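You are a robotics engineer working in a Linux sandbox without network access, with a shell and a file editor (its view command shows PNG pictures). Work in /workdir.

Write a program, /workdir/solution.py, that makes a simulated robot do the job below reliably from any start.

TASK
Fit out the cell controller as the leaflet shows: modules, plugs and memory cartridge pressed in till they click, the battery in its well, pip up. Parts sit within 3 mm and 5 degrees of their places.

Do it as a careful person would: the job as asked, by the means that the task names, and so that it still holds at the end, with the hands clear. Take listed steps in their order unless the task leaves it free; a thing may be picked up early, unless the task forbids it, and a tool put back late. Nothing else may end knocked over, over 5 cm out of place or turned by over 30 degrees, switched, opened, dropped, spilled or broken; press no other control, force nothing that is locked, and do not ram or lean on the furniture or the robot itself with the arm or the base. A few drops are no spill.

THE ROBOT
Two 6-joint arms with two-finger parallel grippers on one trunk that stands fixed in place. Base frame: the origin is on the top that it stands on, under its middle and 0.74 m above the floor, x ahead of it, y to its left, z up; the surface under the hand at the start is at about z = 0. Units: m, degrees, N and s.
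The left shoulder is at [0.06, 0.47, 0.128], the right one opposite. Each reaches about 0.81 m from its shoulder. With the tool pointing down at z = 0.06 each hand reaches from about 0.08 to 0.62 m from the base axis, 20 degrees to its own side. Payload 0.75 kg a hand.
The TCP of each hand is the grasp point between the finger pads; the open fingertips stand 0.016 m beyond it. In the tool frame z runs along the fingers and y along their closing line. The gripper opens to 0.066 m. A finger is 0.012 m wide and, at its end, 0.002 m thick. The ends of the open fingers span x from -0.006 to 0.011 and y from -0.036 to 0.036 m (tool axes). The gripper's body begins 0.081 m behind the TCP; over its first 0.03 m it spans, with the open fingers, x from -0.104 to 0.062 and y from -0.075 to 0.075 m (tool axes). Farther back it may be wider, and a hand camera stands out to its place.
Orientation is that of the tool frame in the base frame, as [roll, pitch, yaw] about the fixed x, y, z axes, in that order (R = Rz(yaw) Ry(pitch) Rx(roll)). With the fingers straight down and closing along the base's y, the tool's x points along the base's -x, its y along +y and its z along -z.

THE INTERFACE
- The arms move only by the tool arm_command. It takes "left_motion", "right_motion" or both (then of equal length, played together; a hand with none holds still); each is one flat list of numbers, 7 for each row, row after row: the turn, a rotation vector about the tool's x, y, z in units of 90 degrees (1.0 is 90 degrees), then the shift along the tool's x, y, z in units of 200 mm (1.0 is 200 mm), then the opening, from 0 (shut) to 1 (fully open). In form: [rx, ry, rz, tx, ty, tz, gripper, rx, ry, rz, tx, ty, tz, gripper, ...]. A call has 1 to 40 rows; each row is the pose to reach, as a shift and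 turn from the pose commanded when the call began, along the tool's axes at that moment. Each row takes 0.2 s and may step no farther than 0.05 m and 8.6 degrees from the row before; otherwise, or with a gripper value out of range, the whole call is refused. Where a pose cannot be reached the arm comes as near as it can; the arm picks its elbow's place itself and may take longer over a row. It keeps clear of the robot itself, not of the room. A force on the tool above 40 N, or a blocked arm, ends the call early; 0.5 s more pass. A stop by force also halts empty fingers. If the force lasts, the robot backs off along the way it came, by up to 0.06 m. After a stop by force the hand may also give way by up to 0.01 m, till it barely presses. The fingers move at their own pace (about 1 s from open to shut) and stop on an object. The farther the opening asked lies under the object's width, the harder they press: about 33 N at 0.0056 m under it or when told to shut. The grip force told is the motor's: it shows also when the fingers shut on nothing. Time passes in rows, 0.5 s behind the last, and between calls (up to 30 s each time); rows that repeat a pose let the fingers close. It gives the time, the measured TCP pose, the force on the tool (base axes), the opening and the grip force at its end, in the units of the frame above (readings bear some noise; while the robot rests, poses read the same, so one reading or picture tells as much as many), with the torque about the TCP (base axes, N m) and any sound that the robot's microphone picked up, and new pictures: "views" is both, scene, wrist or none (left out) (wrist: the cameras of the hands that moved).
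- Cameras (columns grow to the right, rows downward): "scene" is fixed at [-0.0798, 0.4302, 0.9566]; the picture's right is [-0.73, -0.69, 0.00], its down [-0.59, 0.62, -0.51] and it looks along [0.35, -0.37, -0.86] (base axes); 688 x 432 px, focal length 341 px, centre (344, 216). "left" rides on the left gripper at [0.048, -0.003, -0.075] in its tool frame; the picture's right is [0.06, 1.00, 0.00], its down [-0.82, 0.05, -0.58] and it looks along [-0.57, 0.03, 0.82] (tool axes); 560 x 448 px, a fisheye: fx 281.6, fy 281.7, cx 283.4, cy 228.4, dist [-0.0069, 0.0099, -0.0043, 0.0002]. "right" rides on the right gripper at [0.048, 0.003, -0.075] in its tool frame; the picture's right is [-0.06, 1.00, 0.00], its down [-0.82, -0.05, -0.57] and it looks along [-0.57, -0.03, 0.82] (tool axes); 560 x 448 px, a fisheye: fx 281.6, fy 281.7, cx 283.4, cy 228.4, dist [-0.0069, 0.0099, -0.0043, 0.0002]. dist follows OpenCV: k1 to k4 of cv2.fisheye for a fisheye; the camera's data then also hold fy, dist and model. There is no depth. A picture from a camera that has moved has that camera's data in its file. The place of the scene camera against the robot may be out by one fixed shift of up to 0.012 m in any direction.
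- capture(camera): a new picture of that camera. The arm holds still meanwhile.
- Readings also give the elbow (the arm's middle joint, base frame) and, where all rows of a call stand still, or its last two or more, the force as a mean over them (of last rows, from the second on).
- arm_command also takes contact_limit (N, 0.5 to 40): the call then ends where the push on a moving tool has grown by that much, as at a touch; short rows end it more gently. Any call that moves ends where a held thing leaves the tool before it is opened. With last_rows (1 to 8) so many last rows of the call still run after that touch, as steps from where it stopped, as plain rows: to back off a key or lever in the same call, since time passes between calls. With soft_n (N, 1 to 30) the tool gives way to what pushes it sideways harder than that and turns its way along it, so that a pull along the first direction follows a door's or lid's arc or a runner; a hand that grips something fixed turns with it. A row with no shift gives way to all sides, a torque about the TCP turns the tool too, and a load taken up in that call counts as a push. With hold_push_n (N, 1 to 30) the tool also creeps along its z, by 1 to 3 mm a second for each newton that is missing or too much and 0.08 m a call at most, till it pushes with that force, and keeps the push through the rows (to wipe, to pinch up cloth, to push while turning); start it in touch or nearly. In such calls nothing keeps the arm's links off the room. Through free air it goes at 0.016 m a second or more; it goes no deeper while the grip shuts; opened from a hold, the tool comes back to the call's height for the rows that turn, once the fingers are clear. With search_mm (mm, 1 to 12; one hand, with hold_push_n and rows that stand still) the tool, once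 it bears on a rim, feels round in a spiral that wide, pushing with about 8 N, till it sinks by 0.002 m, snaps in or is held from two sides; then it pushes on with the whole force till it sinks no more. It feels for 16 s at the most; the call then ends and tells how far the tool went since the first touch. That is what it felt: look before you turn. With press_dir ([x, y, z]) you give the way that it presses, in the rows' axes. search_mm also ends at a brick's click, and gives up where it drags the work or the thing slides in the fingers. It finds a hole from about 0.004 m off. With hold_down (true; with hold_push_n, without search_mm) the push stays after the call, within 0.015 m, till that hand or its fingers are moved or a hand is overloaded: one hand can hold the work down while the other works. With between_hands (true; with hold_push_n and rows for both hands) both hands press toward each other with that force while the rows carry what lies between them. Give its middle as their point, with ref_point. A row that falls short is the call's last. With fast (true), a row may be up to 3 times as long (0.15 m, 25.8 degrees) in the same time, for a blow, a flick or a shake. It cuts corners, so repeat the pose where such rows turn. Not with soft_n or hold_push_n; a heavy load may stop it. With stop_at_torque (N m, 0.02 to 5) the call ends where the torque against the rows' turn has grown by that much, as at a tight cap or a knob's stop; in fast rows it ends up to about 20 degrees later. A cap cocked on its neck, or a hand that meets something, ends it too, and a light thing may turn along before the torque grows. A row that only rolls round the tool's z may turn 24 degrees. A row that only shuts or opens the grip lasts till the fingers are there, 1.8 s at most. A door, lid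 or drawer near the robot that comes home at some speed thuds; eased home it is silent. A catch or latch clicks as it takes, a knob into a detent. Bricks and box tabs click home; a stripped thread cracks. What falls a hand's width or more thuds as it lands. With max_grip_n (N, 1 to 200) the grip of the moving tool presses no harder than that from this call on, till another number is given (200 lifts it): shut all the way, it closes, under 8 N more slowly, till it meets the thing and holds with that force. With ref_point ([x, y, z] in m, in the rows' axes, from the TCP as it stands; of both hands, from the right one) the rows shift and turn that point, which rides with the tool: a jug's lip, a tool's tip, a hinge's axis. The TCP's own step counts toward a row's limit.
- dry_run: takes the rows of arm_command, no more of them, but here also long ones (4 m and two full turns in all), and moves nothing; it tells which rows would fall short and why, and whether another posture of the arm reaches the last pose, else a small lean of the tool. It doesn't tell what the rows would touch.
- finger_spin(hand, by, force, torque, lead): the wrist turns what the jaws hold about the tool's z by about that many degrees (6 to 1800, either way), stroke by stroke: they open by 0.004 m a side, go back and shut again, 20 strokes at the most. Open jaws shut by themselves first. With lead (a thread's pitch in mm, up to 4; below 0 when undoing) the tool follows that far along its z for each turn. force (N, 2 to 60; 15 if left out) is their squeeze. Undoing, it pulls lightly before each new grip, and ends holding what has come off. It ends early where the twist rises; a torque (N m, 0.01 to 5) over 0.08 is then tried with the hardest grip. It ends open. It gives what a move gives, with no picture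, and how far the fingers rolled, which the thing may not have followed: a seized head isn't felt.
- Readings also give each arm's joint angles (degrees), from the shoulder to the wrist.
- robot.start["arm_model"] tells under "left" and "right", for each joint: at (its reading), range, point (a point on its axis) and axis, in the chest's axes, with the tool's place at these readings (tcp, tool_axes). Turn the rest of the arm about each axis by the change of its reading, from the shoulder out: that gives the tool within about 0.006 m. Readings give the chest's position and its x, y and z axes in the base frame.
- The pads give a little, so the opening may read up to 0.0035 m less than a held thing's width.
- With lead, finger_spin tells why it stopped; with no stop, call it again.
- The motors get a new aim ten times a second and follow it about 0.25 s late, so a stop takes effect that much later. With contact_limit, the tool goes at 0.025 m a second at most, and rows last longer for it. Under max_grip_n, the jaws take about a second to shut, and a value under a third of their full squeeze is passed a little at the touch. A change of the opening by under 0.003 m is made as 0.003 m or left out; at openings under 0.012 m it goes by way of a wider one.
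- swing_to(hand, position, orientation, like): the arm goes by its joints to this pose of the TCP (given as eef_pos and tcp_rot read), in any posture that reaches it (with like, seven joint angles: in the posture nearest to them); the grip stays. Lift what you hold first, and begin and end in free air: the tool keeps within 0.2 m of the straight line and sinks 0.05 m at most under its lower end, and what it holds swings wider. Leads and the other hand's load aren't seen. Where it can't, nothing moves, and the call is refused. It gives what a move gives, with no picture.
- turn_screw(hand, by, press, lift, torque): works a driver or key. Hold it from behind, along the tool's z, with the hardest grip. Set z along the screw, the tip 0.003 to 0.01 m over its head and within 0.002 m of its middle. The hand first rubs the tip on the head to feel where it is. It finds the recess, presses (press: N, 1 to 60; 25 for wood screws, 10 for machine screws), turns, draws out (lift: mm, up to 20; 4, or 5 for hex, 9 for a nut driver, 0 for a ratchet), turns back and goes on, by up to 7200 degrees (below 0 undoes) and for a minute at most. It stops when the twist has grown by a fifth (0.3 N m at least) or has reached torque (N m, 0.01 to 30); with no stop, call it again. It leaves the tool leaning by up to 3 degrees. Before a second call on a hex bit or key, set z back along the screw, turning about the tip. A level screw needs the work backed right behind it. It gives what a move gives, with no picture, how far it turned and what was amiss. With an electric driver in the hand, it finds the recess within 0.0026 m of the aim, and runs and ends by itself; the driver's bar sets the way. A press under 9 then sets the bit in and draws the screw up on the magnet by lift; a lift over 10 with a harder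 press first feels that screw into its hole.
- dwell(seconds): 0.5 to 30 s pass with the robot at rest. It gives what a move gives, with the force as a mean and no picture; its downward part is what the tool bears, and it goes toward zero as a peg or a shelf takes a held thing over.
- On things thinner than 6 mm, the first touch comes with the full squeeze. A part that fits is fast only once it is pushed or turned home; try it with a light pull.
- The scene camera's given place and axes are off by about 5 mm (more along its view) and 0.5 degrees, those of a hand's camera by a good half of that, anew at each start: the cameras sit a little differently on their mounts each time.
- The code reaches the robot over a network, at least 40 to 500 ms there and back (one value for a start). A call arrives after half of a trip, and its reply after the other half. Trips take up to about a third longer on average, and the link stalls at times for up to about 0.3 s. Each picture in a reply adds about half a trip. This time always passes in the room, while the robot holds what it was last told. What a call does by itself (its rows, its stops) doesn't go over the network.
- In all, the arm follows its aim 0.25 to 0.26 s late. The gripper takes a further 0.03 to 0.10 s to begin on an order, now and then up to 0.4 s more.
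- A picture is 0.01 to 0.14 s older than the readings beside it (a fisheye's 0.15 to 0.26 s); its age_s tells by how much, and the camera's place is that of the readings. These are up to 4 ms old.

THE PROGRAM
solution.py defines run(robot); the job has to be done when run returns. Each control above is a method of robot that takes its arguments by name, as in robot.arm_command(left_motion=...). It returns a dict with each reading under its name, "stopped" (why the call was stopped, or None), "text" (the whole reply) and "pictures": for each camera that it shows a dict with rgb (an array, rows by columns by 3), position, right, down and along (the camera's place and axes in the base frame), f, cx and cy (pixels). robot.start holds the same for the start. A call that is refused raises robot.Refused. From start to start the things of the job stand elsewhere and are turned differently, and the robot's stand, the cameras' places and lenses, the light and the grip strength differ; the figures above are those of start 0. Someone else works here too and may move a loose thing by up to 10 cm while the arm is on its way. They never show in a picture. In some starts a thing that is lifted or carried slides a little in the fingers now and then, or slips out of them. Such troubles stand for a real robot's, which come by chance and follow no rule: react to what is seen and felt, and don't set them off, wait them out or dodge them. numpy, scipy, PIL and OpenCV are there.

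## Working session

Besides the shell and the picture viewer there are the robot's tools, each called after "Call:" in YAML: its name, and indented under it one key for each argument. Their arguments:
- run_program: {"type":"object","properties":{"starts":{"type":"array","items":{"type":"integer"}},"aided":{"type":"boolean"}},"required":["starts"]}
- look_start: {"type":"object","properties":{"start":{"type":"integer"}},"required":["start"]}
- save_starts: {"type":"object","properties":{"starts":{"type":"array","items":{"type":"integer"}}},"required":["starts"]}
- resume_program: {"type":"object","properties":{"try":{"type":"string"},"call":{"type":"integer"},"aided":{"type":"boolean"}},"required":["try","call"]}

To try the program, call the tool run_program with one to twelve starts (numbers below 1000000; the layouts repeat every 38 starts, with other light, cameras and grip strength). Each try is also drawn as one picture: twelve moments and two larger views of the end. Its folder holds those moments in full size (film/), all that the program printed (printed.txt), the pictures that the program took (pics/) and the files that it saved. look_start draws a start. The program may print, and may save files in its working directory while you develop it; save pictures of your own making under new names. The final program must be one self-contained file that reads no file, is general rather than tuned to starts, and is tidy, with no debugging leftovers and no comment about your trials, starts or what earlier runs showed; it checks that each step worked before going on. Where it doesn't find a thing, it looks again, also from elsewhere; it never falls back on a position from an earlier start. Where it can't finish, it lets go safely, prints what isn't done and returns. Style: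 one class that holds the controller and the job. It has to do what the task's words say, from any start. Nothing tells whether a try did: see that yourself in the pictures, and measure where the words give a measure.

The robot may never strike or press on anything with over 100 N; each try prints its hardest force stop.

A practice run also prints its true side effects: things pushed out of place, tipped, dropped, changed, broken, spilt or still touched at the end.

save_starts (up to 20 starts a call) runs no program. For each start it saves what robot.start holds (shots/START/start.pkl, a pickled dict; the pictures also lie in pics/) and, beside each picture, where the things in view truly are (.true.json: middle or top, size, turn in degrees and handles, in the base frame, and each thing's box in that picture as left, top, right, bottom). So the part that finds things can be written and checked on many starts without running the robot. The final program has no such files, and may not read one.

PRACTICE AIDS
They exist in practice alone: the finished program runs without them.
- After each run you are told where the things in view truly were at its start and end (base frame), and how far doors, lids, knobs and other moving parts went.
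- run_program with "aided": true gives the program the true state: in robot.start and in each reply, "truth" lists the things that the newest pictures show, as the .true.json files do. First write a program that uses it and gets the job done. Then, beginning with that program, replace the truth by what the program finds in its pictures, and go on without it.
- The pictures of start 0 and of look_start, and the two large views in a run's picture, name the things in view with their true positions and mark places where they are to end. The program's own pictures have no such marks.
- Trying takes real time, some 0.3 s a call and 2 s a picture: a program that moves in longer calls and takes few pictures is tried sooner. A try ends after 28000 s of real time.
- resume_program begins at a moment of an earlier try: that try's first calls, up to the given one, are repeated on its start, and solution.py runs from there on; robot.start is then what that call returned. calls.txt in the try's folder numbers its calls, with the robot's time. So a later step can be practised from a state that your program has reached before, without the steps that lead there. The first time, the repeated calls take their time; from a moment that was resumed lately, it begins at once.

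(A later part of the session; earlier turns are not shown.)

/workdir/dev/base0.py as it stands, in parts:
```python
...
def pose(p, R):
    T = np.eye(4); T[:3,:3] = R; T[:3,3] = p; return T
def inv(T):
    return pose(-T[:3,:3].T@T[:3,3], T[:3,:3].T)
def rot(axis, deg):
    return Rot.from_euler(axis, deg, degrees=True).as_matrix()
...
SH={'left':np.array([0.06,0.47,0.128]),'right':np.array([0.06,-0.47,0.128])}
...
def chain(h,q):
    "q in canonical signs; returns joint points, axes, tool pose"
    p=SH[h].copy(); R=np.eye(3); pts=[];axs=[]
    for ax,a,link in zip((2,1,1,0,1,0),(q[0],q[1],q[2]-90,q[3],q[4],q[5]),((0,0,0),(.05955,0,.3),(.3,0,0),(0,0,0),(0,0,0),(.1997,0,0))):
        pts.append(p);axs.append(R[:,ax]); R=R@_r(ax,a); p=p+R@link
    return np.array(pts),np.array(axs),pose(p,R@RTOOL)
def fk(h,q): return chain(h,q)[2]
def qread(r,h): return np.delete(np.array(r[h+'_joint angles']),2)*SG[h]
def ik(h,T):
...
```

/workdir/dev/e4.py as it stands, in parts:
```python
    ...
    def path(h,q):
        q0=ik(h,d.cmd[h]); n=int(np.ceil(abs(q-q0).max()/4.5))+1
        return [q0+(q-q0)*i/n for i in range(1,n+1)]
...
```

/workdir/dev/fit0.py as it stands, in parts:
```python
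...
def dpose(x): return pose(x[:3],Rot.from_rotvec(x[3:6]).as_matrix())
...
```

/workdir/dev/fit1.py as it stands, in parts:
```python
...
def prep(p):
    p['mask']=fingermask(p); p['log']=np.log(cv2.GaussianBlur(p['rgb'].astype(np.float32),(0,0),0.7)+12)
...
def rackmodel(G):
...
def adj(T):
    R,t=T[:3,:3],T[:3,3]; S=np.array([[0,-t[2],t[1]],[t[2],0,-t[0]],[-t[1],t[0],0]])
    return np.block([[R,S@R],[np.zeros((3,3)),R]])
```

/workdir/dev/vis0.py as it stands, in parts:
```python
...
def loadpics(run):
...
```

```bash
cd /workdir; cat > dev/cal2.py <<'E'
import sys; sys.path.insert(0,'dev')
from fit1 import *
def meas(r,h): return pose(r[h+'_eef_pos'], Rot.from_euler('xyz', r[h+'_tcp_rot'], degrees=True).as_matrix())
def logp(T): return np.r_[T[:3,3],Rot.from_matrix(T[:3,:3]).as_rotvec()]
MOUNT={'left':pose([.0476,-.0029,-.0754],Rot.from_rotvec([-28.09,-26.44,83.63],degrees=True).as_matrix()),'right':pose([.0476,.0029,-.0754],Rot.from_rotvec([-26.86,-28.53,90.19],degrees=True).as_matrix())}
def torques(h,q):
    pts,axs,T=chain(h,q)
    ms=[(0.8,(pts[1]+pts[2])/2,1),(0.75,(pts[2]+pts[4])/2,2),(0.9,T[:3,3]-0.11*T[:3,2],5)]
    return np.array([sum(np.cross(c-pts[j],[0,0,-9.81*m])@axs[j] for m,c,k in ms if k>=j) for j in range(6)])
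def camera(h,q,x,extra):
    return dpose(np.r_[x[24:27]*1e-3,np.radians(x[27:30])])@fk(h,q+x[:6]+x[12:18]*extra[0]+x[18:24]*extra[1]+x[30:36]*extra[2])@MOUNT[h]@dpose(np.r_[x[6:9]*1e-3,np.radians(x[9:12])])
def solve(R,sig,verbose=True):
    W0=R[0]['cam']@R[0]['T']; yaw=np.arctan2(W0[1,0],W0[0,0])
    def unpack(z): return {'left':z[:36]*sig,'right':z[36:72]*sig},pose([W0[0,3]+z[72]*1e-3,W0[1,3]+z[73]*1e-3,z[74]*1e-3],rot('z',np.degrees(yaw)+z[75]))
    def err(z):
        X,W=unpack(z)
        return np.array([logp(inv(r['T'])@inv(camera(r['hand'],r['q'],X[r['hand']],r['extra']))@W) for r in R])
    def f(z):
        e=err(z); return np.r_[np.einsum('nij,nj->ni',Wt,e).ravel(),z[:72]]
    Wt=[]
    for r in R:
        A=adj(inv(r['T'])); C=np.linalg.inv(r['H'])+A@np.diag(np.r_[[.0005]*3,np.radians([.15]*3)]**2)@A.T
        Wt.append(np.linalg.inv(np.linalg.cholesky(C)))
    Wt=np.array(Wt)
    s=least_squares(f,np.zeros(76),loss='soft_l1',f_scale=2,max_nfev=12)
    X,W=unpack(s.x); e=err(s.x)
    ec=np.array([logp(inv(MOUNT[r['hand']]@inv(MOUNT[r['hand']])@camera(r['hand'],r['q'],X[r['hand']],r['extra'])@inv(MOUNT[r['hand']]))@W@inv(r['T'])@inv(MOUNT[r['hand']])) for r in R])
    return X,W,ec*np.r_[[1e3]*3,[57.3]*3],s.cost/len(R)
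def annotate(D):
    for s in D:
        L=pickle.load(open(f'runs/007_start{s}/log.pkl','rb'))
        for r in D[s]:
            h=r['hand']; r['q']=ik(h,meas(r['reply'],h)); qc=ik(h,L[r['i']][3][h]); qp=qread(L[r['i']-1][2],h)
            t=torques(h,r['q'])
            r['extra']=(t,np.tanh(t/0.03),np.tanh((r['q']-qp)/1.)); r['qc']=qc
if __name__=='__main__':
    D=pickle.load(open(sys.argv[1],'rb')); annotate(D)
    for name,sig in (('offsets',np.r_[[3]*6,[3]*3,[.4]*3,[1e-6]*24]),('+flex',np.r_[[3]*6,[3]*3,[.4]*3,[1]*6,[1e-6]*18]),('+all',np.r_[[3]*6,[3]*3,[.4]*3,[1]*6,[1]*6,[1e-6]*6,[1]*6])):
        print(name)
        for s in D:
            R=[r for r in D[s] if r['score']>(0.55 if s==0 else 0.61)]
            X,W,e,c=solve(R,sig)
            print(s,len(R),'cost %.1f'%c,(W[:3,3]*1000).round(1),'err',(1.48*np.median(abs(e),0)).round(2))
            for h in X: print('    ',X[h][:6].round(1),X[h][6:12].round(1),*([X[h][12:18].round(2)] if sig[12]>.1 else []),*([X[h][18:24].round(2),X[h][30:].round(2)] if sig[18]>.1 else []))
E
time python3 dev/cal2.py tmp/cal1.pkl
```

```text
offsets
0 26 cost 2.1 [297.   32.2   7.9] err [1.27 1.01 0.82 0.26 0.36 0.17]
     [-0.4 -0.5  0.2  2.   0.1  0.4] [-0.6 -0.8 -4.   0.1  0.1  0.1]
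     [-0.1 -0.5 -0.2  1.1 -1.  -3.9] [ 0.8  3.6  0.2 -0.3  0.2  0.1]
1 25 cost 1.7 [295.8 -75.    4.6] err [1.01 1.   0.73 0.23 0.26 0.15]
     [-1.2 -0.  -0.3  0.4 -2.3  0.5] [-0.4  0.9 -1.4 -0.2 -0.1 -0.1]
     [-1.5  0.2 -0.   0.5  2.3  0.7] [-1.4 -1.8 -7.  -0.3  0.   0.1]
2 24 cost 2.8 [298.8 -69.    3.6] err [0.95 0.6  1.19 0.42 0.43 0.24]
     [-2.3  1.5 -1.   6.2 -2.3  0.5] [-0.9 -0.6 -4.2 -0.   0.   0. ]
     [-0.9 -0.2  0.3  1.7 -1.   3.6] [-0.6 -0.3 -1.5 -0.1 -0.2 -0.1]
3 20 cost 8.2 [291.1 -70.3   0.3] err [1.88 1.04 1.94 0.78 0.6  1.06]
     [-0.6  0.7  0.3 -0.1 -1.7 -6.8] [-2.1  0.7  2.9 -0.   0.1 -0.1]
     [ 0.   1.  -0.8 -0.8  1.9  1.4] [ 2.4 -0.2  1.7  0.1  0.1  0.1]
4 39 cost 1.5 [296.4  26.    5.2] err [0.57 0.97 0.9  0.24 0.27 0.16]
     [-0.7  0.1 -0.5  0.2 -1.1  0.3] [ 1.   2.3  1.   0.1 -0.2 -0.1]
     [ 0.4  0.3 -0.3 -3.   1.2 -0.5] [-1.  -0.5 -0.1 -0.3  0.1  0.1]
8 35 cost 2.1 [246.7  31.2   6.3] err [0.84 1.01 1.18 0.17 0.41 0.2 ]
     [ 1.1 -0.7  0.3 -2.3 -0.  -1.4] [-1.4 -1.9  5.2 -0.3 -0.  -0. ]
     [-0.3  0.1 -0.3  1.   0.  -0.3] [-2.3 -1.3 -2.5  0.2 -0.1 -0. ]
+flex
0 26 cost 3.1 [292.8  28.3   1.3] err [1.81 2.07 0.93 0.32 0.55 0.19]
     [-1.   0.3  0.   1.9 -0.2  0.1] [-0.7 -2.5 -1.8  0.   0.1  0.1] [ 0.   -0.05  0.05  0.44  0.14  0.  ]
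     [ 0.1 -1.8  0.5  1.3 -1.3 -3.5] [ 1.5  0.9  3.4 -0.3  0.2  0. ] [0.   0.1  0.18 1.2  0.33 0.  ]
1 25 cost 1.5 [295.  -74.5   3.7] err [0.81 1.17 0.82 0.19 0.26 0.11]
     [-1.1 -0.7  0.   0.3 -2.2  0.4] [-0.4 -0.3  0.5 -0.2 -0.  -0. ] [-0.    0.05 -0.03  1.01  0.07  0.  ]
     [-1.4  0.  -0.5  0.5  2.2  0.7] [-1.2 -2.  -6.6 -0.3  0.   0.1] [ 0.    0.02  0.14  0.09  0.01 -0.  ]
2 24 cost 17.1 [299.2 -44.9   0.1] err [3.47 4.35 1.82 1.01 1.   0.4 ]
     [-1.8 -4.4  4.9  6.7 -2.5 -0.6] [-1.2 -5.  -1.8 -0.1  0.1  0.1] [-0.    0.31 -0.24  2.64 -0.33  0.  ]
     [ 0.9  7.  -2.7  1.4 -0.9  4. ] [-4.6  1.4 -5.1 -0.3  0.1  0.2] [ 0.   -0.48 -0.41 -2.51  1.35  0.  ]
3 20 cost 11.7 [290.8 -70.1   0.1] err [2.37 3.34 1.99 1.41 0.84 0.25]
     [-0.3  0.8 -0.1 -0.3 -1.7 -4.6] [-1.1  0.5  1.6 -0.   0.1 -0. ] [ 0.    0.03  0.09 -0.04  0.12 -0.  ]
     [ 0.1  1.6 -0.7 -0.8  1.9  2.6] [ 3.2 -0.1  0.4  0.1  0.1  0.1] [-0.   -0.05 -0.06  0.05  0.05  0.  ]
4 39 cost 1.5 [296.9  26.    4.1] err [0.54 0.94 0.86 0.27 0.24 0.15]
     [-0.7  0.1 -0.8  0.2 -1.1  0.3] [ 1.   1.7  1.8  0.1 -0.2 -0.2] [-0.   -0.01  0.08  0.33  0.17 -0.  ]
     [ 0.4  0.4 -0.1 -3.   1.2 -0.6] [-1.  -1.   0.4 -0.4  0.1  0.1] [-0.   -0.01 -0.06  0.15  0.42  0.  ]
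8 35 cost 2.0 [246.1  31.6   6.1] err [0.93 1.08 1.21 0.17 0.41 0.19]
     [ 1.1 -1.2  0.4 -2.4  0.  -1.4] [-1.5 -2.2  5.8 -0.3 -0.  -0. ] [-0.    0.05  0.01  0.29  0.07  0.  ]
     [-0.2  0.   0.4  1.   0.  -0.3] [-2.3 -1.3 -2.3  0.2 -0.1 -0. ] [ 0.    0.01 -0.21 -0.    0.4   0.  ]
+all
0 26 cost 2.8 [292.7  28.4   1.4] err [1.85 2.12 1.24 0.37 0.44 0.22]
     [-1.   0.3  0.2  1.9 -0.   0.1] [-0.5 -2.9 -0.9  0.1  0.1  0.1] [-0.   -0.07 -0.03  0.    0.06 -0.  ] [0.   0.03 0.03 0.05 0.03 0.  ] [-0.01 -0.06 -0.12 -0.1  -0.13 -0.08]
     [ 0.  -1.8  0.7  1.3 -1.4 -3.5] [ 1.5  0.9  3.8 -0.3  0.2  0. ] [ 0.    0.11  0.1   0.96  0.16 -0.  ] [ 0.   -0.19  0.08 -0.    0.06  0.  ] [ 0.09 -0.04 -0.03  0.02  0.03 -0.02]
1 25 cost 1.2 [295.8 -75.    4.2] err [0.83 0.95 0.78 0.21 0.24 0.09]
     [-1.1 -0.4  0.   0.3 -2.1  0.6] [-0.   0.1  0.9 -0.1 -0.1 -0. ] [-0.    0.03 -0.06  0.37  0.25 -0.  ] [ 0.   -0.05  0.    0.05 -0.06  0.  ] [ 0.04  0.   -0.07 -0.08 -0.1  -0.05]
     [-1.5  0.  -0.5  0.4  2.2  0.7] [-1.3 -1.9 -6.7 -0.3  0.   0.1] [-0.    0.03  0.16 -0.16  0.44  0.  ] [ 0.    0.   -0.05  0.02 -0.09 -0.  ] [ 0.   -0.01 -0.01 -0.06 -0.   -0.03]
2 24 cost 11.0 [297.7 -50.    0.2] err [1.71 4.13 0.97 0.63 0.62 0.41]
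     [-2.1 -4.6  5.7  7.  -2.7 -0.9] [-1.  -6.   2.5 -0.1  0.1  0. ] [-0.    0.3  -0.35  0.85 -0.21  0.  ] [ 0.   -0.46  0.58  0.24 -1.06 -0.  ] [-0.07 -1.08 -1.7  -0.02 -1.4  -0.14]
     [ 0.7  5.  -2.3  1.5 -1.4  3.8] [-3.3  2.2 -6.1 -0.2  0.1  0.2] [ 0.   -0.37 -0.07 -2.46  0.76  0.  ] [-0.    0.48 -0.24  0.02 -0.03  0.  ] [-0.22 -0.01 -0.05 -0.24  0.   -0.18]
3 20 cost 11.7 [290.8 -70.2   0.1] err [2.69 3.78 2.71 1.54 0.82 0.26]
     [-0.4  0.5 -0.2 -0.4 -1.6 -4.4] [-1.3  0.4  1.5 -0.   0.  -0. ] [-0.    0.05  0.09 -0.05  0.05  0.  ] [-0.    0.06 -0.02  0.21 -0.09  0.  ] [-0.21  0.04  0.02 -0.05 -0.3   0.18]
     [ 0.   1.7 -0.8 -0.7  1.9  2.7] [ 3.5 -0.3  0.3  0.1  0.2  0.1] [ 0.   -0.07 -0.09  0.12  0.03 -0.  ] [ 0.    0.18 -0.09 -0.11  0.33  0.  ] [ 0.16 -0.05 -0.14  0.14  0.16  0.02]
4 39 cost 1.2 [296.8  26.1   4.4] err [0.67 0.8  0.8  0.32 0.21 0.13]
     [-0.7  0.2 -0.1  0.1 -1.2  0.3] [ 1.   1.9  1.6  0.1 -0.2 -0.1] [ 0.   -0.03 -0.08  0.04  0.13 -0.  ] [ 0.    0.02 -0.02 -0.04  0.01  0.  ] [-0.01 -0.02 -0.1  -0.14 -0.05 -0.05]
     [ 0.4  0.5  0.3 -3.   1.2 -0.6] [-0.9 -1.1  0.4 -0.4  0.2  0.1] [-0.   -0.02 -0.19  0.    0.38 -0.  ] [ 0.    0.05  0.03 -0.01 -0.01  0.  ] [-0.01 -0.02 -0.05 -0.08 -0.08 -0.05]
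8 35 cost 1.6 [246.4  31.4   6. ] err [1.   0.95 1.04 0.19 0.32 0.15]
     [ 1.1 -1.   0.6 -2.4 -0.  -1.4] [-1.2 -2.2  5.9 -0.2 -0.  -0. ] [ 0.    0.06 -0.07  0.39  0.26 -0.  ] [-0.   -0.11  0.07 -0.15 -0.01 -0.  ] [ 0.01 -0.08 -0.1  -0.14 -0.02 -0.09]
     [-0.3  0.1  0.1  1.   0.1 -0.4] [-2.3 -1.4 -2.1  0.2 -0.1 -0. ] [-0.   -0.   -0.13 -0.19 -0.21 -0.  ] [-0.    0.01  0.01  0.03  0.03 -0.  ] [-0.02 -0.02 -0.1  -0.07 -0.13 -0.06]
real	1m37.047s
user	1m53.570s
sys	0m0.211s
```

```bash
cd /workdir; cat > dev/cal3.py <<'E'
import sys; sys.path.insert(0,'dev')
from cal2 import *
def camJ(h,q,x,extra):
    "camera pose and d(camera-frame twist)/dx"
    qq=q+x[:6]+x[12:18]*extra[0]+x[18:24]*extra[1]+x[30:36]*extra[2]
    pts,axs,T=chain(h,qq); Bs=pose(SH[h],np.eye(3))@dpose(np.r_[x[24:27]*1e-3,np.radians(x[27:30])])@pose(-SH[h],np.eye(3))
    C0=T@MOUNT[h]@dpose(np.r_[x[6:9]*1e-3,np.radians(x[9:12])]); C=Bs@C0
    Jq=adj(inv(C0))@np.r_[np.cross(pts,axs).T,axs.T]*np.pi/180; U=np.diag([1e-3]*3+[np.pi/180]*3)
    return C,np.hstack([Jq,U,Jq*extra[0],Jq*extra[1],adj(inv(C0)@pose(SH[h],np.eye(3)))@U,Jq*extra[2]])
def solve(R,sig,noise=(.0005,.15),scale=0):
    W=R[0]['cam']@R[0]['T']; W=pose([W[0,3],W[1,3],0.003],rot('z',np.degrees(np.arctan2(W[1,0],W[0,0]))))
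    z=np.zeros(73); sg=np.r_[sig,sig,scale+1e-9]
    for it in range(8):
        H=np.diag(np.r_[1/sg**2,[1e-3]*4]); g=np.r_[-z/sg**2,np.zeros(4)]; ec=[]; cost=[]
        for r in R:
            o=0 if r['hand']=='left' else 36
            C,Jc=camJ(r['hand'],r['q'],z[o:o+36],r['extra'])
            Tm=r['T'].copy(); Tm[:3,3]*=1+z[72]
            e=logp(inv(W)@C@Tm); A=adj(inv(Tm))
            J=np.zeros((6,77)); J[:,o:o+36]=-A@Jc; J[:,73:]=np.eye(6)[:,[0,1,2,5]]; J[:3,72]=-r['T'][:3,:3].T@r['T'][:3,3]
            Cv=np.linalg.inv(r['H'])+A@np.diag(np.r_[[noise[0]]*3,np.radians([noise[1]]*3)]**2)@A.T
            Ci=np.linalg.inv(Cv); m=e@Ci@e; w=1/(1+m/12) if it>1 else 1
            H+=w*J.T@Ci@J; g+=w*J.T@Ci@e; cost.append(m)
            ec.append(adj(MOUNT[r['hand']]@Tm)@e*np.r_[[1e3]*3,[57.3]*3])
        d=np.linalg.solve(H,g); z+=d[:73]; W=W@dpose(np.r_[d[73:76],0,0,d[76]])
    return {'left':z[:36],'right':z[36:72],'scale':z[72]},W,np.array(ec),np.array(cost)
Z=[1e-6]
SIG={'offsets':np.r_[[3]*6,[3]*3,[.4]*3,Z*24],'+base':np.r_[[3]*6,[3]*3,[.4]*3,Z*12,[3]*3,[.3]*3,Z*6],'+flex':np.r_[[3]*6,[3]*3,[.4]*3,[1]*6,Z*18],'+all':np.r_[[3]*6,[3]*3,[.4]*3,[1]*6,[1]*6,Z*6,[1]*6]}
if __name__=='__main__':
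    D=pickle.load(open('tmp/cal1.pkl','rb')); annotate(D); E,B=rackmodel(G)
    for s in D:
        R=[r for r in D[s] if r['score']>(0.55 if s==0 else 0.61)]
        X,W,e,c=solve(R,SIG['offsets']); print(s,np.median(c),1.48*np.median(abs(e),0))
        P={p['i']:p for p in loadpics(f'runs/007_start{s}')[2:]}
        for r in D[s]:
            p=P[r['i']]; prep(p); T=inv(camJ(r['hand'],r['q'],X[r['hand']],r['extra'])[0])@W
            A=adj(inv(T)); C=A@np.diag(np.r_[[.002]*3,np.radians([.6]*3)]**2)@A.T
            f=fit(p,T,E,B,C); f=fit(p,f[0],E,B,C*4,M=5)
            r.update(T=f[0],H=f[1],score=f[2])
        print([round(float(r['score']),2) for r in D[s]])
    pickle.dump(D,open('tmp/cal3.pkl','wb'))
E
time python3 dev/cal3.py
cat > dev/cal4.py <<'E'
import sys; sys.path.insert(0,'dev')
from cal3 import *
D=pickle.load(open('tmp/cal3.pkl','rb'))
for name,sig in SIG.items():
    print(name)
    for s in D:
        R=[r for r in D[s] if r['score']>.5]
        X,W,e,c=solve(R,sig,scale=0.03)
        print(s,len(R),'cost %.1f'%np.median(c),(W[:3,3]*1000).round(1),'scale %.4f'%X['scale'],'err',(1.48*np.median(abs(e),0)).round(2))
        for h in ('left','right'):
          if name!='+flex':print('    ',X[h][:6].round(1),X[h][6:12].round(1),*([X[h][12:18].round(2)] if sig[12]>.1 else []),*([X[h][18:24].round(2),X[h][30:].round(2)] if sig[18]>.1 else []),*([X[h][24:30].round(2)] if sig[24]>.1 else []))
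E
python3 dev/cal4.py
```

```text
0 3.8750038124717676 [1.1436 1.0023 0.7946 0.2633 0.3629 0.1632]
[0.61, 0.55, 0.62, 0.57, 0.51, 0.58, 0.56, 0.61, 0.59, 0.5, 0.61, 0.58, 0.48, 0.51, 0.61, 0.6, 0.61, 0.53, 0.53, 0.6, 0.65, 0.57, 0.61, 0.61, 0.69, 0.68, 0.57, 0.63, 0.58, 0.61, 0.65, 0.55, 0.61, 0.54, 0.63, 0.55, 0.57, 0.6, 0.62, 0.66, 0.54, 0.6, 0.66, 0.68, 0.55, 0.66, 0.7]
1 2.6425342814883197 [0.9548 1.0452 0.6855 0.2047 0.2869 0.152 ]
[0.75, 0.77, 0.71, 0.76, 0.71, 0.76, 0.74, 0.72, 0.74, 0.73, 0.76, 0.73, 0.65, 0.76, 0.76, 0.74, 0.73, 0.72, 0.72, 0.69, 0.73, 0.65, 0.79, 0.71, 0.67, 0.77, 0.73, 0.75, 0.65, 0.73, 0.7, 0.74, 0.73, 0.75, 0.7, 0.73, 0.72, 0.72, 0.61, 0.74, 0.69, 0.75, 0.73, 0.64, 0.75, 0.72, 0.79]
2 3.806414820295477 [1.0421 0.5952 1.1489 0.3929 0.4415 0.2508]
[0.72, 0.72, 0.69, 0.72, 0.69, 0.69, 0.71, 0.72, 0.69, 0.6, 0.67, 0.72, 0.69, 0.73, 0.67, 0.67, 0.65, 0.73, 0.65, 0.77, 0.7, 0.68, 0.77, 0.74, 0.72, 0.65, 0.71, 0.69, 0.68, 0.69, 0.73, 0.74, 0.7, 0.69, 0.7, 0.7, 0.76, 0.62, 0.72, 0.66, 0.71, 0.75, 0.62, 0.75]
3 3.584883325652023 [0.6721 1.1124 1.0071 0.3351 0.3259 0.1771]
[0.73, 0.76, 0.69, 0.71, 0.69, 0.67, 0.7, 0.67, 0.7, 0.68, 0.7, 0.69, 0.69, 0.58, 0.63, 0.72, 0.66, 0.7, 0.69, 0.64, 0.69, 0.72, 0.66, 0.79, 0.71, 0.63, 0.75, 0.75, 0.75, 0.66, 0.72, 0.69, 0.72, 0.77, 0.73, 0.72, 0.74, 0.62, 0.74, 0.71, 0.72, 0.69, 0.73, 0.76, 0.72, 0.76, 0.75, 0.67]
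4 2.7029153124045884 [0.559  0.9826 0.8715 0.2444 0.2716 0.1575]
[0.64, 0.66, 0.66, 0.7, 0.7, 0.63, 0.67, 0.66, 0.71, 0.71, 0.66, 0.68, 0.61, 0.65, 0.7, 0.69, 0.72, 0.65, 0.65, 0.68, 0.68, 0.61, 0.67, 0.67, 0.68, 0.73, 0.68, 0.69, 0.61, 0.61, 0.61, 0.69, 0.72, 0.72, 0.7, 0.61, 0.65, 0.7, 0.68, 0.54, 0.61, 0.63, 0.69, 0.73, 0.6, 0.66, 0.68]
8 3.9121967884742155 [0.7487 0.9487 1.2129 0.1644 0.3904 0.2012]
[0.62, 0.67, 0.63, 0.65, 0.72, 0.62, 0.62, 0.64, 0.69, 0.71, 0.64, 0.66, 0.67, 0.6, 0.58, 0.67, 0.67, 0.74, 0.65, 0.58, 0.69, 0.68, 0.6, 0.69, 0.72, 0.73, 0.69, 0.7, 0.66, 0.59, 0.69, 0.72, 0.63, 0.65, 0.74, 0.55, 0.72, 0.66, 0.66, 0.64, 0.65, 0.7, 0.61, 0.65, 0.67, 0.72, 0.66, 0.68]
offsets
0 45 cost 3.0 [297.6  32.4   6.2] scale 0.0052 err [1.2  0.99 0.93 0.28 0.3  0.16]
     [-0.3 -0.2 -0.   1.9  0.3  0.6] [-0.3 -1.1 -5.2  0.1  0.1  0.1]
     [-0.1 -0.4 -0.2  1.1 -1.  -3.9] [ 0.9  3.3 -0.1 -0.3  0.2  0.1]
1 47 cost 2.7 [295.7 -74.9   4.6] scale 0.0026 err [0.87 0.81 0.6  0.27 0.28 0.17]
     [-1.2  0.1 -0.5  0.4 -2.1  0.4] [-0.8  1.  -1.9 -0.2 -0.1 -0. ]
     [-1.5  0.1  0.1  0.5  2.2  0.6] [-1.6 -1.8 -7.3 -0.3  0.1  0.1]
2 44 cost 3.8 [298.5 -68.5   3.3] scale 0.0055 err [0.91 0.82 0.75 0.27 0.24 0.23]
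     [-2.4  0.9 -0.5  6.3 -2.3  0.4] [-0.3 -1.1 -3.   0.1 -0.1 -0. ]
     [-0.8 -0.2  0.2  1.8 -0.9  3.6] [-0.7 -0.5 -2.  -0.1 -0.2 -0.1]
3 48 cost 3.6 [295.7 -73.1   4.5] scale 0.0050 err [0.79 0.71 0.61 0.29 0.31 0.19]
     [-0.5  0.5 -0.3  0.1 -1.3 -7.7] [-0.7  0.4  4.1 -0.1  0.1 -0.1]
     [-0.4  0.3 -0.6 -1.   2.1 -0.7] [-0.2 -0.7  0.9 -0.1 -0.1 -0.1]
4 47 cost 2.5 [296.7  25.9   4.6] scale 0.0043 err [0.55 0.92 0.83 0.27 0.26 0.15]
     [-0.7  0.1 -0.5  0.2 -1.2  0.3] [ 1.   2.3  0.2  0.1 -0.2 -0.1]
     [ 0.4  0.3 -0.3 -3.   1.2 -0.6] [-0.9 -0.5 -0.8 -0.3  0.1  0.1]
8 48 cost 3.1 [247.1  30.5   6. ] scale 0.0024 err [0.59 1.02 0.88 0.19 0.31 0.17]
     [ 1.1 -0.5  0.1 -2.4  0.1 -1.3] [-1.5 -1.9  4.7 -0.3 -0.  -0. ]
     [-0.4  0.1 -0.3  1.   0.1 -0.5] [-2.5 -1.5 -3.   0.1 -0.1 -0. ]
+base
0 45 cost 2.5 [297.3  32.6   6. ] scale 0.0054 err [1.09 0.86 1.1  0.22 0.25 0.16]
     [-0.3 -0.4 -0.1  1.8  0.3  0.5] [-0.2 -1.2 -5.2  0.1  0.1  0.1] [-0.13  0.44 -0.33  0.19 -0.08 -0.  ]
     [-0.1 -0.2 -0.2  1.  -1.1 -4. ] [ 1.   3.4  0.1 -0.2  0.2  0. ] [-0.03 -0.19  0.6   0.28  0.19 -0.  ]
1 47 cost 1.7 [294.7 -74.6   5.1] scale 0.0029 err [0.61 0.72 0.52 0.17 0.24 0.13]
     [-1.3 -0.3 -0.6  0.4 -2.   0.3] [-0.9  1.6 -2.2 -0.2 -0.  -0. ] [-0.11  0.9  -1.57  0.24  0.11 -0.01]
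     [-1.3  0.3  0.1  0.6  2.1  0.7] [-1.6 -2.3 -6.9 -0.3  0.1  0.1] [ 0.15 -1.    1.62 -0.15 -0.42 -0.01]
2 44 cost 2.7 [299.1 -67.5   4.1] scale 0.0046 err [0.7  0.65 0.53 0.26 0.21 0.2 ]
     [-2.2  0.3 -0.2  6.2 -2.3  0.5] [-0.2 -1.4 -3.7 -0.1 -0.1 -0.1] [-0.24 -1.49 -1.28  0.43 -0.31 -0.02]
     [-0.9 -0.3  0.3  1.8 -0.9  3.5] [-0.8 -0.5 -1.9 -0.1 -0.2 -0.1] [ 0.27  1.6   0.63 -0.05  0.01 -0.01]
3 48 cost 2.6 [295.2 -72.8   4.6] scale 0.0056 err [0.54 0.7  0.66 0.25 0.33 0.17]
     [-0.6  0.4 -0.2 -0.  -1.4 -7.9] [-0.4  0.   3.9 -0.2  0.  -0.2] [-0.23  0.84 -0.33  0.2  -0.52 -0.01]
     [-0.3  0.3 -0.6 -1.   2.1 -0.6] [-0.2 -0.7  0.9 -0.1 -0.1 -0.1] [ 0.27 -0.26  0.15 -0.05  0.05 -0.  ]
4 47 cost 2.2 [296.9  26.4   5.2] scale 0.0038 err [0.64 0.91 0.8  0.29 0.24 0.15]
     [-0.6 -0.2 -0.5  0.1 -1.1  0.3] [ 0.9  2.4 -0.1  0.  -0.2 -0.1] [-0.24 -0.5  -0.7   0.17 -0.02 -0.01]
     [ 0.4  0.2 -0.2 -3.   1.2 -0.7] [-1.  -0.7 -0.7 -0.4  0.2  0.1] [ 0.01  0.88  0.69 -0.06 -0.05  0.  ]
8 48 cost 2.5 [245.2  30.7   5.1] scale 0.0041 err [0.64 0.74 0.74 0.15 0.24 0.18]
     [ 0.8 -0.5 -0.1 -2.5  0.1 -1.6] [-1.4 -2.   4.8 -0.3 -0.  -0. ] [-0.02  2.59 -0.46  0.17 -0.04  0.01]
     [-0.1  0.5 -0.5  1.1 -0.1 -0.2] [-2.3 -1.6 -3.   0.2 -0.   0. ] [-0.09 -2.36  0.16  0.06 -0.4  -0.  ]
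+flex
0 45 cost 2.5 [297.7  32.2   6.1] scale 0.0054 err [1.04 0.98 0.89 0.27 0.29 0.16]
1 47 cost 2.0 [295.1 -75.2   4.3] scale 0.0023 err [0.9  0.81 0.47 0.24 0.3  0.16]
2 44 cost 3.2 [299.1 -68.9   2.1] scale 0.0051 err [0.81 0.77 0.62 0.33 0.25 0.2 ]
3 48 cost 3.2 [295.6 -73.4   3.9] scale 0.0055 err [0.72 0.72 0.63 0.31 0.3  0.19]
4 47 cost 2.1 [297.   25.7   3.7] scale 0.0042 err [0.57 0.95 0.85 0.29 0.24 0.17]
8 48 cost 2.9 [246.2  31.    6. ] scale 0.0027 err [0.49 0.94 0.96 0.19 0.3  0.18]
+all
0 45 cost 2.2 [297.6  31.9   6.5] scale 0.0044 err [0.97 0.8  0.98 0.27 0.3  0.14]
     [-0.3 -0.2 -0.8  2.   0.4  0.5] [-0.3 -1.2 -4.2  0.1  0.1  0.1] [ 0.   -0.01  0.2  -0.09 -0.18  0.  ] [ 0.   -0.02 -0.09 -0.    0.01  0.  ] [ 0.05 -0.05 -0.07 -0.05 -0.1  -0.05]
     [-0.2 -0.5  0.   1.1 -1.  -4. ] [ 1.   3.3  0.1 -0.3  0.2  0.1] [ 0.    0.01 -0.05 -0.06 -0.13 -0.  ] [ 0.   -0.06  0.   -0.03  0.01 -0.  ] [ 0.02 -0.02 -0.05 -0.05 -0.05 -0.04]
1 47 cost 1.8 [295.  -75.3   4.6] scale 0.0016 err [0.93 0.81 0.44 0.22 0.27 0.13]
     [-1.2 -0.  -0.4  0.4 -2.1  0.4] [-0.7  0.5 -0.4 -0.2 -0.  -0. ] [ 0.   -0.01 -0.    0.23  0.33 -0.  ] [ 0.   -0.   -0.04  0.03 -0.01 -0.  ] [ 0.01 -0.04 -0.12 -0.1  -0.07 -0.04]
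     [-1.5 -0.3  0.2  0.5  2.2  0.6] [-1.5 -1.7 -7.  -0.2  0.1  0.1] [ 0.    0.04  0.02 -0.01  0.34 -0.  ] [ 0.   -0.03  0.02  0.   -0.05 -0.  ] [ 0.   -0.01 -0.01 -0.03  0.01 -0.03]
2 44 cost 2.0 [298.8 -68.7   2.6] scale 0.0040 err [0.55 0.79 0.71 0.28 0.28 0.19]
     [-2.4  0.9  0.3  6.4 -2.4  0.3] [-0.1 -1.8 -2.1  0.1 -0.  -0. ] [ 0.   -0.02 -0.26 -0.41  0.76  0.  ] [ 0.    0.1   0.04  0.   -0.03  0.  ] [-0.01 -0.1  -0.16 -0.25 -0.15 -0.02]
     [-0.9 -0.1  0.3  1.8 -0.9  3.5] [-0.6 -0.9 -1.3 -0.1 -0.2 -0.1] [ 0.   -0.   -0.03 -0.02  0.32  0.  ] [ 0.   -0.02  0.03  0.02 -0.02  0.  ] [-0.02 -0.   -0.05 -0.09 -0.08 -0.1 ]
3 48 cost 2.5 [295.2 -73.4   4.4] scale 0.0047 err [0.61 0.7  0.6  0.31 0.27 0.12]
     [-0.6  0.3 -0.1  0.2 -1.3 -7.9] [-0.7  0.1  4.5 -0.1  0.1 -0.1] [ 0.    0.01 -0.05 -0.36  0.41 -0.  ] [ 0.    0.03 -0.01 -0.03 -0.02 -0.  ] [ 0.03 -0.09 -0.16 -0.14 -0.15 -0.04]
     [-0.4  0.  -0.1 -1.   2.1 -0.7] [-0.1 -1.2  1.6 -0.1 -0.1 -0.1] [ 0.    0.02 -0.09  0.15  0.27 -0.  ] [ 0.    0.   -0.02  0.    0.01 -0.  ] [ 0.03 -0.04 -0.03 -0.05 -0.05 -0.04]
4 47 cost 2.0 [296.8  25.9   4.1] scale 0.0026 err [0.6  0.94 0.73 0.3  0.24 0.14]
     [-0.7  0.2 -0.2  0.2 -1.2  0.3] [ 1.   1.9  1.   0.1 -0.2 -0.1] [ 0.   -0.02 -0.08 -0.03  0.22 -0.  ] [ 0.    0.02 -0.02 -0.02 -0.   -0.  ] [-0.01 -0.02 -0.08 -0.13 -0.04 -0.05]
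     [ 0.4  0.3  0.2 -3.   1.2 -0.6] [-0.8 -0.9 -0.1 -0.4  0.1  0.1] [ 0.   -0.   -0.17  0.06  0.48  0.  ] [ 0.    0.03  0.03 -0.   -0.03  0.  ] [-0.01 -0.02 -0.04 -0.06 -0.07 -0.05]
8 48 cost 2.2 [246.1  30.8   6.3] scale 0.0006 err [0.65 0.92 0.75 0.2  0.28 0.14]
     [ 1.1 -0.9  0.6 -2.4  0.1 -1.5] [-1.5 -2.2  5.6 -0.3  0.  -0. ] [ 0.    0.04 -0.1   0.29  0.14 -0.  ] [ 0.   -0.1   0.06 -0.08  0.01 -0.  ] [ 0.02 -0.05 -0.08 -0.08 -0.05 -0.06]
     [-0.3 -0.  -0.4  1.   0.1 -0.4] [-2.3 -1.4 -2.5  0.1 -0.1 -0. ] [ 0.    0.01  0.05 -0.26 -0.25  0.  ] [ 0.   -0.   -0.05  0.03  0.    0.  ] [-0.01 -0.03 -0.11 -0.06 -0.08 -0.07]
real	0m21.726s
user	0m24.003s
sys	0m0.645s
```

```bash
cd /workdir; cat > dev/fr1.py <<'E'
import sys; sys.path.insert(0,'dev')
from cal2 import *
import glob
rows=[]
for run in sorted(glob.glob('runs/007*')+glob.glob('runs/006*')):
    L=pickle.load(open(run+'/log.pkl','rb')); prev=L[0][2]
    for l in L[1:]:
        r=l[2]
        if 'left_eef_pos' not in r: continue
        for h in('left','right'):
            if h+'_motion' in l[1] and not r['stopped']:
                qc=ik(h,l[3][h]); q=ik(h,meas(r,h)); qp=ik(h,meas(prev,h))
                rows.append((run,h,qc,q,qp,torques(h,q),r[h+'_force']))
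        prev=r
    del L
pickle.dump(rows,open('tmp/fr.pkl','wb'))
E
python3 dev/fr1.py; cat > dev/fr2.py <<'E'
import sys; sys.path.insert(0,'dev')
from cal2 import *
rows=pickle.load(open('tmp/fr.pkl','rb'))
for j in range(6):
    print('joint',j)
    for run in sorted({r[0] for r in rows if '007' in r[0]}):
      for h in ('left','right'):
        R=[r for r in rows if r[0]==run and r[1]==h and abs(r[3][j]-r[4][j])>3]
        y=np.array([r[3][j]-r[2][j] for r in R]); t=np.array([r[5][j] for r in R]); s=np.sign([r[3][j]-r[4][j] for r in R])
        A=np.c_[np.ones(len(R)),s] if j in(0,5) else np.c_[np.ones(len(R)),s,t,s*abs(t)]
        x=np.linalg.lstsq(A,y,rcond=None)[0]
        print('  ',run[-6:],h[0],len(R),x.round(2),'rms %.3f'%np.std(y-A@x),'t %.2f..%.2f'%(t.min(),t.max()),end='' if h=='left' else '\n')
E
python3 dev/fr2.py
```

```text
joint 0
   start0 l 16 [-0.07 -0.11] rms 0.183 t 0.00..0.00   start0 r 22 [ 0.01 -0.15] rms 0.206 t 0.00..0.00
   start1 l 17 [-0.05 -0.07] rms 0.068 t 0.00..0.00   start1 r 23 [ 0.03 -0.17] rms 0.100 t 0.00..0.00
   start2 l 14 [-0.09 -0.1 ] rms 0.082 t 0.00..0.00   start2 r 24 [-0.01 -0.11] rms 0.110 t 0.00..0.00
   start3 l 17 [-0.04 -0.1 ] rms 0.111 t 0.00..0.00   start3 r 24 [-0.01 -0.09] rms 0.144 t 0.00..0.00
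   start4 l 17 [-0.08 -0.06] rms 0.212 t 0.00..0.00   start4 r 24 [ 0.05 -0.07] rms 0.157 t 0.00..0.00
   start8 l 16 [ 0.04 -0.07] rms 0.133 t 0.00..0.00   start8 r 22 [-0.01 -0.13] rms 0.133 t 0.00..0.00
joint 1
   start0 l 17 [-0.08 -0.33  0.17 -0.06] rms 0.202 t 1.32..7.81   start0 r 27 [-0.57 -0.39  0.24 -0.07] rms 0.150 t 1.75..9.32
   start1 l 18 [-0.36 -0.61  0.2  -0.02] rms 0.236 t 1.93..8.70   start1 r 24 [ 0.04 -0.26  0.15 -0.07] rms 0.200 t 1.55..8.67
   start2 l 16 [-0.2   0.    0.19 -0.11] rms 0.180 t 2.10..9.03   start2 r 23 [ 0.19 -0.15  0.12 -0.08] rms 0.131 t 1.34..9.31
   start3 l 17 [ 0.19 -0.24  0.14 -0.08] rms 0.148 t 1.73..8.32   start3 r 25 [ 0.04 -0.38  0.13 -0.06] rms 0.134 t 1.83..9.00
   start4 l 19 [ 0.6  -0.04  0.06 -0.11] rms 0.347 t 1.99..8.66   start4 r 23 [-0.31 -0.14  0.21 -0.1 ] rms 0.258 t 1.53..8.60
   start8 l 17 [ 0.22 -0.14  0.1  -0.08] rms 0.108 t 1.59..8.09   start8 r 25 [ 0.42  0.15  0.08 -0.14] rms 0.194 t 1.99..9.05
joint 2
   start0 l 19 [ 1.98 -3.38 -0.43  0.83] rms 0.231 t 3.40..4.16   start0 r 25 [-0.24 -0.32  0.2  -0.03] rms 0.286 t 3.12..4.23
   start1 l 19 [-4.35  4.43  1.28 -1.3 ] rms 0.353 t 3.46..4.14   start1 r 25 [-3.01  2.92  0.92 -0.89] rms 0.326 t 3.02..4.11
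   start2 l 16 [-1.93  1.86  0.61 -0.61] rms 0.314 t 3.52..4.14   start2 r 25 [ 0.59 -1.05 -0.04  0.15] rms 0.229 t 2.99..4.10
   start3 l 20 [ 1.09 -1.55 -0.18  0.27] rms 0.287 t 3.43..4.14   start3 r 25 [ 0.39 -0.87  0.04  0.12] rms 0.249 t 3.25..4.12
   start4 l 19 [-3.28  3.9   1.04 -1.22] rms 0.561 t 3.46..4.14   start4 r 25 [-2.37  1.82  0.75 -0.6 ] rms 0.408 t 3.01..4.11
   start8 l 20 [-2.21  1.87  0.73 -0.6 ] rms 0.233 t 3.44..4.15   start8 r 23 [-0.22 -1.37  0.22  0.22] rms 0.478 t 3.08..4.18
joint 3
   start0 l 17 [ 0.05 -0.11  0.35 -0.51] rms 0.178 t -0.25..0.55   start0 r 28 [-0.08 -0.22  0.32  0.17] rms 0.157 t -0.44..0.39
   start1 l 17 [ 0.07 -0.14  0.63 -0.1 ] rms 0.106 t -0.32..0.56   start1 r 27 [-0.01 -0.23  0.61  0.14] rms 0.127 t -0.45..0.39
   start2 l 14 [-0.01 -0.21  0.12 -0.67] rms 0.127 t -0.32..0.56   start2 r 26 [ 0.07 -0.08  1.01 -0.22] rms 0.185 t -0.54..0.38
   start3 l 18 [-0.01 -0.18  0.81  0.39] rms 0.166 t -0.32..0.56   start3 r 25 [-0.01 -0.1   0.41 -0.36] rms 0.152 t -0.45..0.40
   start4 l 17 [-0.04 -0.05 -0.11 -0.59] rms 0.239 t -0.32..0.56   start4 r 26 [-0.05 -0.39  0.94  0.88] rms 0.189 t -0.55..0.39
   start8 l 17 [ 0.07 -0.14  0.19 -0.44] rms 0.174 t -0.32..0.56   start8 r 26 [-0.02 -0.17  0.73  0.04] rms 0.182 t -0.45..0.38
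joint 4
   start0 l 19 [-0.05 -0.11  0.74 -0.26] rms 0.112 t -0.21..0.39   start0 r 27 [-0.08 -0.19  0.69 -0.03] rms 0.260 t -0.17..0.42
   start1 l 18 [ 0.02 -0.2   0.29 -0.72] rms 0.263 t -0.17..0.37   start1 r 27 [ 0.02 -0.08  0.32 -0.7 ] rms 0.218 t -0.26..0.32
   start2 l 16 [ 0.05 -0.28  0.39  0.43] rms 0.239 t -0.17..0.37   start2 r 26 [ 0.01 -0.22  0.03 -0.1 ] rms 0.185 t -0.27..0.32
   start3 l 19 [ 0.   -0.22  0.05 -0.38] rms 0.277 t -0.17..0.38   start3 r 27 [-0.07 -0.16  0.47 -0.37] rms 0.156 t -0.23..0.33
   start4 l 18 [-0.14  0.02 -0.2  -2.21] rms 0.360 t -0.17..0.37   start4 r 26 [ 0.12 -0.36  0.23  1.37] rms 0.239 t -0.26..0.32
   start8 l 20 [-0.03 -0.09  0.6   0.1 ] rms 0.176 t -0.19..0.38   start8 r 27 [-0.08 -0.28 -0.3  -0.18] rms 0.261 t -0.19..0.42
joint 5
   start0 l 16 [-0.03 -0.27] rms 0.237 t -0.00..0.00   start0 r 27 [ 0.02 -0.09] rms 0.300 t -0.00..0.00
   start1 l 18 [ 0.04 -0.21] rms 0.148 t -0.00..0.00   start1 r 26 [-0.03 -0.17] rms 0.168 t -0.00..0.00
   start2 l 14 [-0.09 -0.23] rms 0.159 t -0.00..0.00   start2 r 25 [-0.   -0.31] rms 0.245 t -0.00..0.00
   start3 l 19 [ 0.07 -0.21] rms 0.173 t -0.00..0.00   start3 r 27 [-0.   -0.23] rms 0.176 t -0.00..0.00
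   start4 l 18 [ 0.06 -0.13] rms 0.351 t -0.00..0.00   start4 r 25 [ 0.09 -0.21] rms 0.224 t -0.00..0.00
   start8 l 18 [ 0.03 -0.17] rms 0.222 t -0.00..0.00   start8 r 27 [-0.04 -0.21] rms 0.279 t -0.00..0.00
```

```bash
cd /workdir; python3 - <<'E'
import sys; sys.path.insert(0,'dev')
from cal2 import *
L=pickle.load(open('runs/007_start1/log.pkl','rb'))
print(L[5][2]['text']); print(L[5][2].keys()); print({k:v for k,v in L[5][2]['pictures']['left'].items() if k!='rgb'})
rows=pickle.load(open('tmp/fr.pkl','rb'))
for j in range(6):
    R=[r for r in rows if '006' in r[0] and abs(r[3][j]-r[4][j])>.3]
    y=np.array([r[3][j]-r[2][j] for r in R]); t=np.array([r[5][j] for r in R]); s=np.sign([r[3][j]-r[4][j] for r in R])
    A=np.c_[s] if j in(0,5) else np.c_[s,t,s*abs(t)] if j==1 else np.c_[s,t]
    x=np.linalg.lstsq(A,y,rcond=None)[0]; print(j,len(R),x,np.std(y-A@x))
    R=[r for r in rows if '007' in r[0] and abs(r[3][j]-r[4][j])>3]
    y=np.array([r[3][j]-r[2][j] for r in R]); t=np.array([r[5][j] for r in R]); s=np.sign([r[3][j]-r[4][j] for r in R])
    A=np.c_[s] if j in(0,5) else np.c_[s,t,s*abs(t)] if j==1 else np.c_[s,t]
    x=np.linalg.lstsq(A,y,rcond=None)[0]; print(j,len(R),x,np.std(y-A@x))
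import json
for s in range(38):
    st=pickle.load(open(f'shots/{s}/start.pkl','rb'))
    print(s,np.round(st['left_eef_pos'],2),np.round(st['right_eef_pos'],2),end=' | ' if s%3<2 else '\n')
E
```

```text
t: 17.9
left_eef_pos: [0.2978, 0.0047, 0.152]
left_tcp_rot: [174.9, 0.7, -19.6]
left_force: [-7.1, 11.6, -4.3]
left_torque: [-0.18, -0.22, 0.0]
left_grip_width: 0.0659
left_gripper_force: 0.0
left_joint angles: [61.3, 32.7, 0.0, 56.7, 4.3, 87.6, -138.4]
left_elbow: [0.1621, 0.2841, 0.3479]
right_eef_pos: [0.2494, -0.4002, 0.2166]
right_tcp_rot: [-179.7, -0.6, -179.7]
right_force: [1.8, 0.4, 0.1]
right_torque: [-0.07, 0.04, 0.01]
right_grip_width: 0.0659
right_gripper_force: 0.1
right_joint angles: [20.3, -29.5, 0.0, 119.9, -0.1, 90.3, 20.0]
right_elbow: [-0.03, -0.5031, 0.419]
left joints allow a turn about the tool's z of: [30.0, -310.0]
chest position: [-0.0, 0.0, 0.128]
chest axes: [[1.0, 0.0, 0.0], [0.0, 1.0, 0.0], [0.0, 0.0, 1.0]]
dict_keys(['stopped', 'text', 't', 'left_eef_pos', 'left_tcp_rot', 'left_force', 'left_torque', 'left_grip_width', 'left_gripper_force', 'left_joint angles', 'left_elbow', 'right_eef_pos', 'right_tcp_rot', 'right_force', 'right_torque', 'right_grip_width', 'right_gripper_force', 'right_joint angles', 'right_elbow', "left joints allow a turn about the tool's z of", 'chest position', 'chest axes', 'truth', 'pictures'])
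{'position': array([ 0.346 , -0.0016,  0.2263]), 'right': array([-0.275 , -0.9572,  0.0899]), 'down': array([-0.7621,  0.2741,  0.5866]), 'along': array([-0.5861,  0.0928, -0.8048]), 'f': 281.6, 'cx': 283.4, 'cy': 228.4, 'fy': 281.7, 'dist': array([-0.0069,  0.0099, -0.0043,  0.0002]), 'model': 'fisheye', 'age_s': 0.244}
0 201 [-0.1157] 0.14554371736338456
0 236 [-0.1053] 0.15355707651878675
1 132 [-0.0833  0.155  -0.0973] 0.14080351740987393
1 251 [-0.2003  0.1506 -0.0841] 0.22600902309130244
2 146 [-0.3589  0.1289] 0.22326547651490627
2 261 [-0.4459  0.1249] 0.38544729922713306
3 336 [-0.1595  0.5566] 0.15377220351579518
3 258 [-0.1607  0.6583] 0.18804985421268763
4 314 [-0.1979  0.278 ] 0.18572886980846443
4 270 [-0.2132  0.2735] 0.2543748347262684
5 309 [-0.1171] 0.21568019444414244
5 260 [-0.1995] 0.2453017766924202
0 [0.3  0.18 0.27] [ 0.34 -0.09  0.21] | 1 [0.3  0.18 0.29] [ 0.33 -0.12  0.21] | 2 [0.34 0.1  0.26] [ 0.29 -0.2   0.31]
3 [0.32 0.15 0.21] [ 0.33 -0.12  0.21] | 4 [0.3  0.3  0.31] [ 0.29 -0.    0.21] | 5 [0.28 0.39 0.27] [ 0.4  -0.47  0.2 ]
6 [0.32 0.45 0.26] [0.29 0.01 0.21] | 7 [0.32 0.27 0.31] [ 0.35 -0.03  0.21] | 8 [0.39 0.28 0.22] [ 0.34 -0.07  0.21]
9 [0.33 0.13 0.21] [ 0.32 -0.14  0.21] | 10 [0.3  0.34 0.34] [ 0.29 -0.02  0.21] | 11 [0.34 0.09 0.21] [ 0.3  -0.19  0.25]
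12 [0.33 0.35 0.29] [0.29 0.01 0.21] | 13 [0.31 0.29 0.35] [ 0.29 -0.03  0.26] | 14 [0.3  0.18 0.27] [ 0.34 -0.08  0.21]
15 [0.38 0.18 0.21] [ 0.3  -0.18  0.24] | 16 [0.33 0.13 0.22] [ 0.31 -0.17  0.24] | 17 [0.29 0.31 0.32] [ 0.4  -0.47  0.2 ]
18 [0.3  0.18 0.25] [ 0.33 -0.11  0.21] | 19 [0.3  0.29 0.29] [ 0.35 -0.05  0.21] | 20 [0.37 0.2  0.22] [ 0.33 -0.11  0.21]
21 [0.3  0.29 0.32] [ 0.4  -0.47  0.2 ] | 22 [0.34 0.09 0.25] [ 0.36 -0.21  0.21] | 23 [0.28 0.31 0.33] [ 0.29 -0.01  0.21]
24 [0.32 0.4  0.29] [ 0.4  -0.47  0.2 ] | 25 [0.31 0.18 0.27] [ 0.32 -0.14  0.21] | 26 [0.32 0.15 0.24] [ 0.34 -0.11  0.21]
27 [0.33 0.14 0.24] [ 0.32 -0.15  0.24] | 28 [0.32 0.15 0.22] [ 0.32 -0.16  0.26] | 29 [0.31 0.16 0.24] [ 0.34 -0.1   0.21]
30 [0.35 0.06 0.21] [ 0.35 -0.22  0.22] | 31 [0.34 0.24 0.22] [ 0.34 -0.08  0.24] | 32 [0.33 0.11 0.21] [ 0.3  -0.18  0.25]
33 [0.32 0.26 0.25] [ 0.35 -0.05  0.21] | 34 [0.32 0.15 0.28] [ 0.33 -0.13  0.24] | 35 [0.38 0.18 0.21] [ 0.34 -0.1   0.21]
36 [0.27 0.09 0.27] [ 0.3  -0.18  0.27] | 37 [0.32 0.15 0.25] [ 0.32 -0.14  0.22] | 
```

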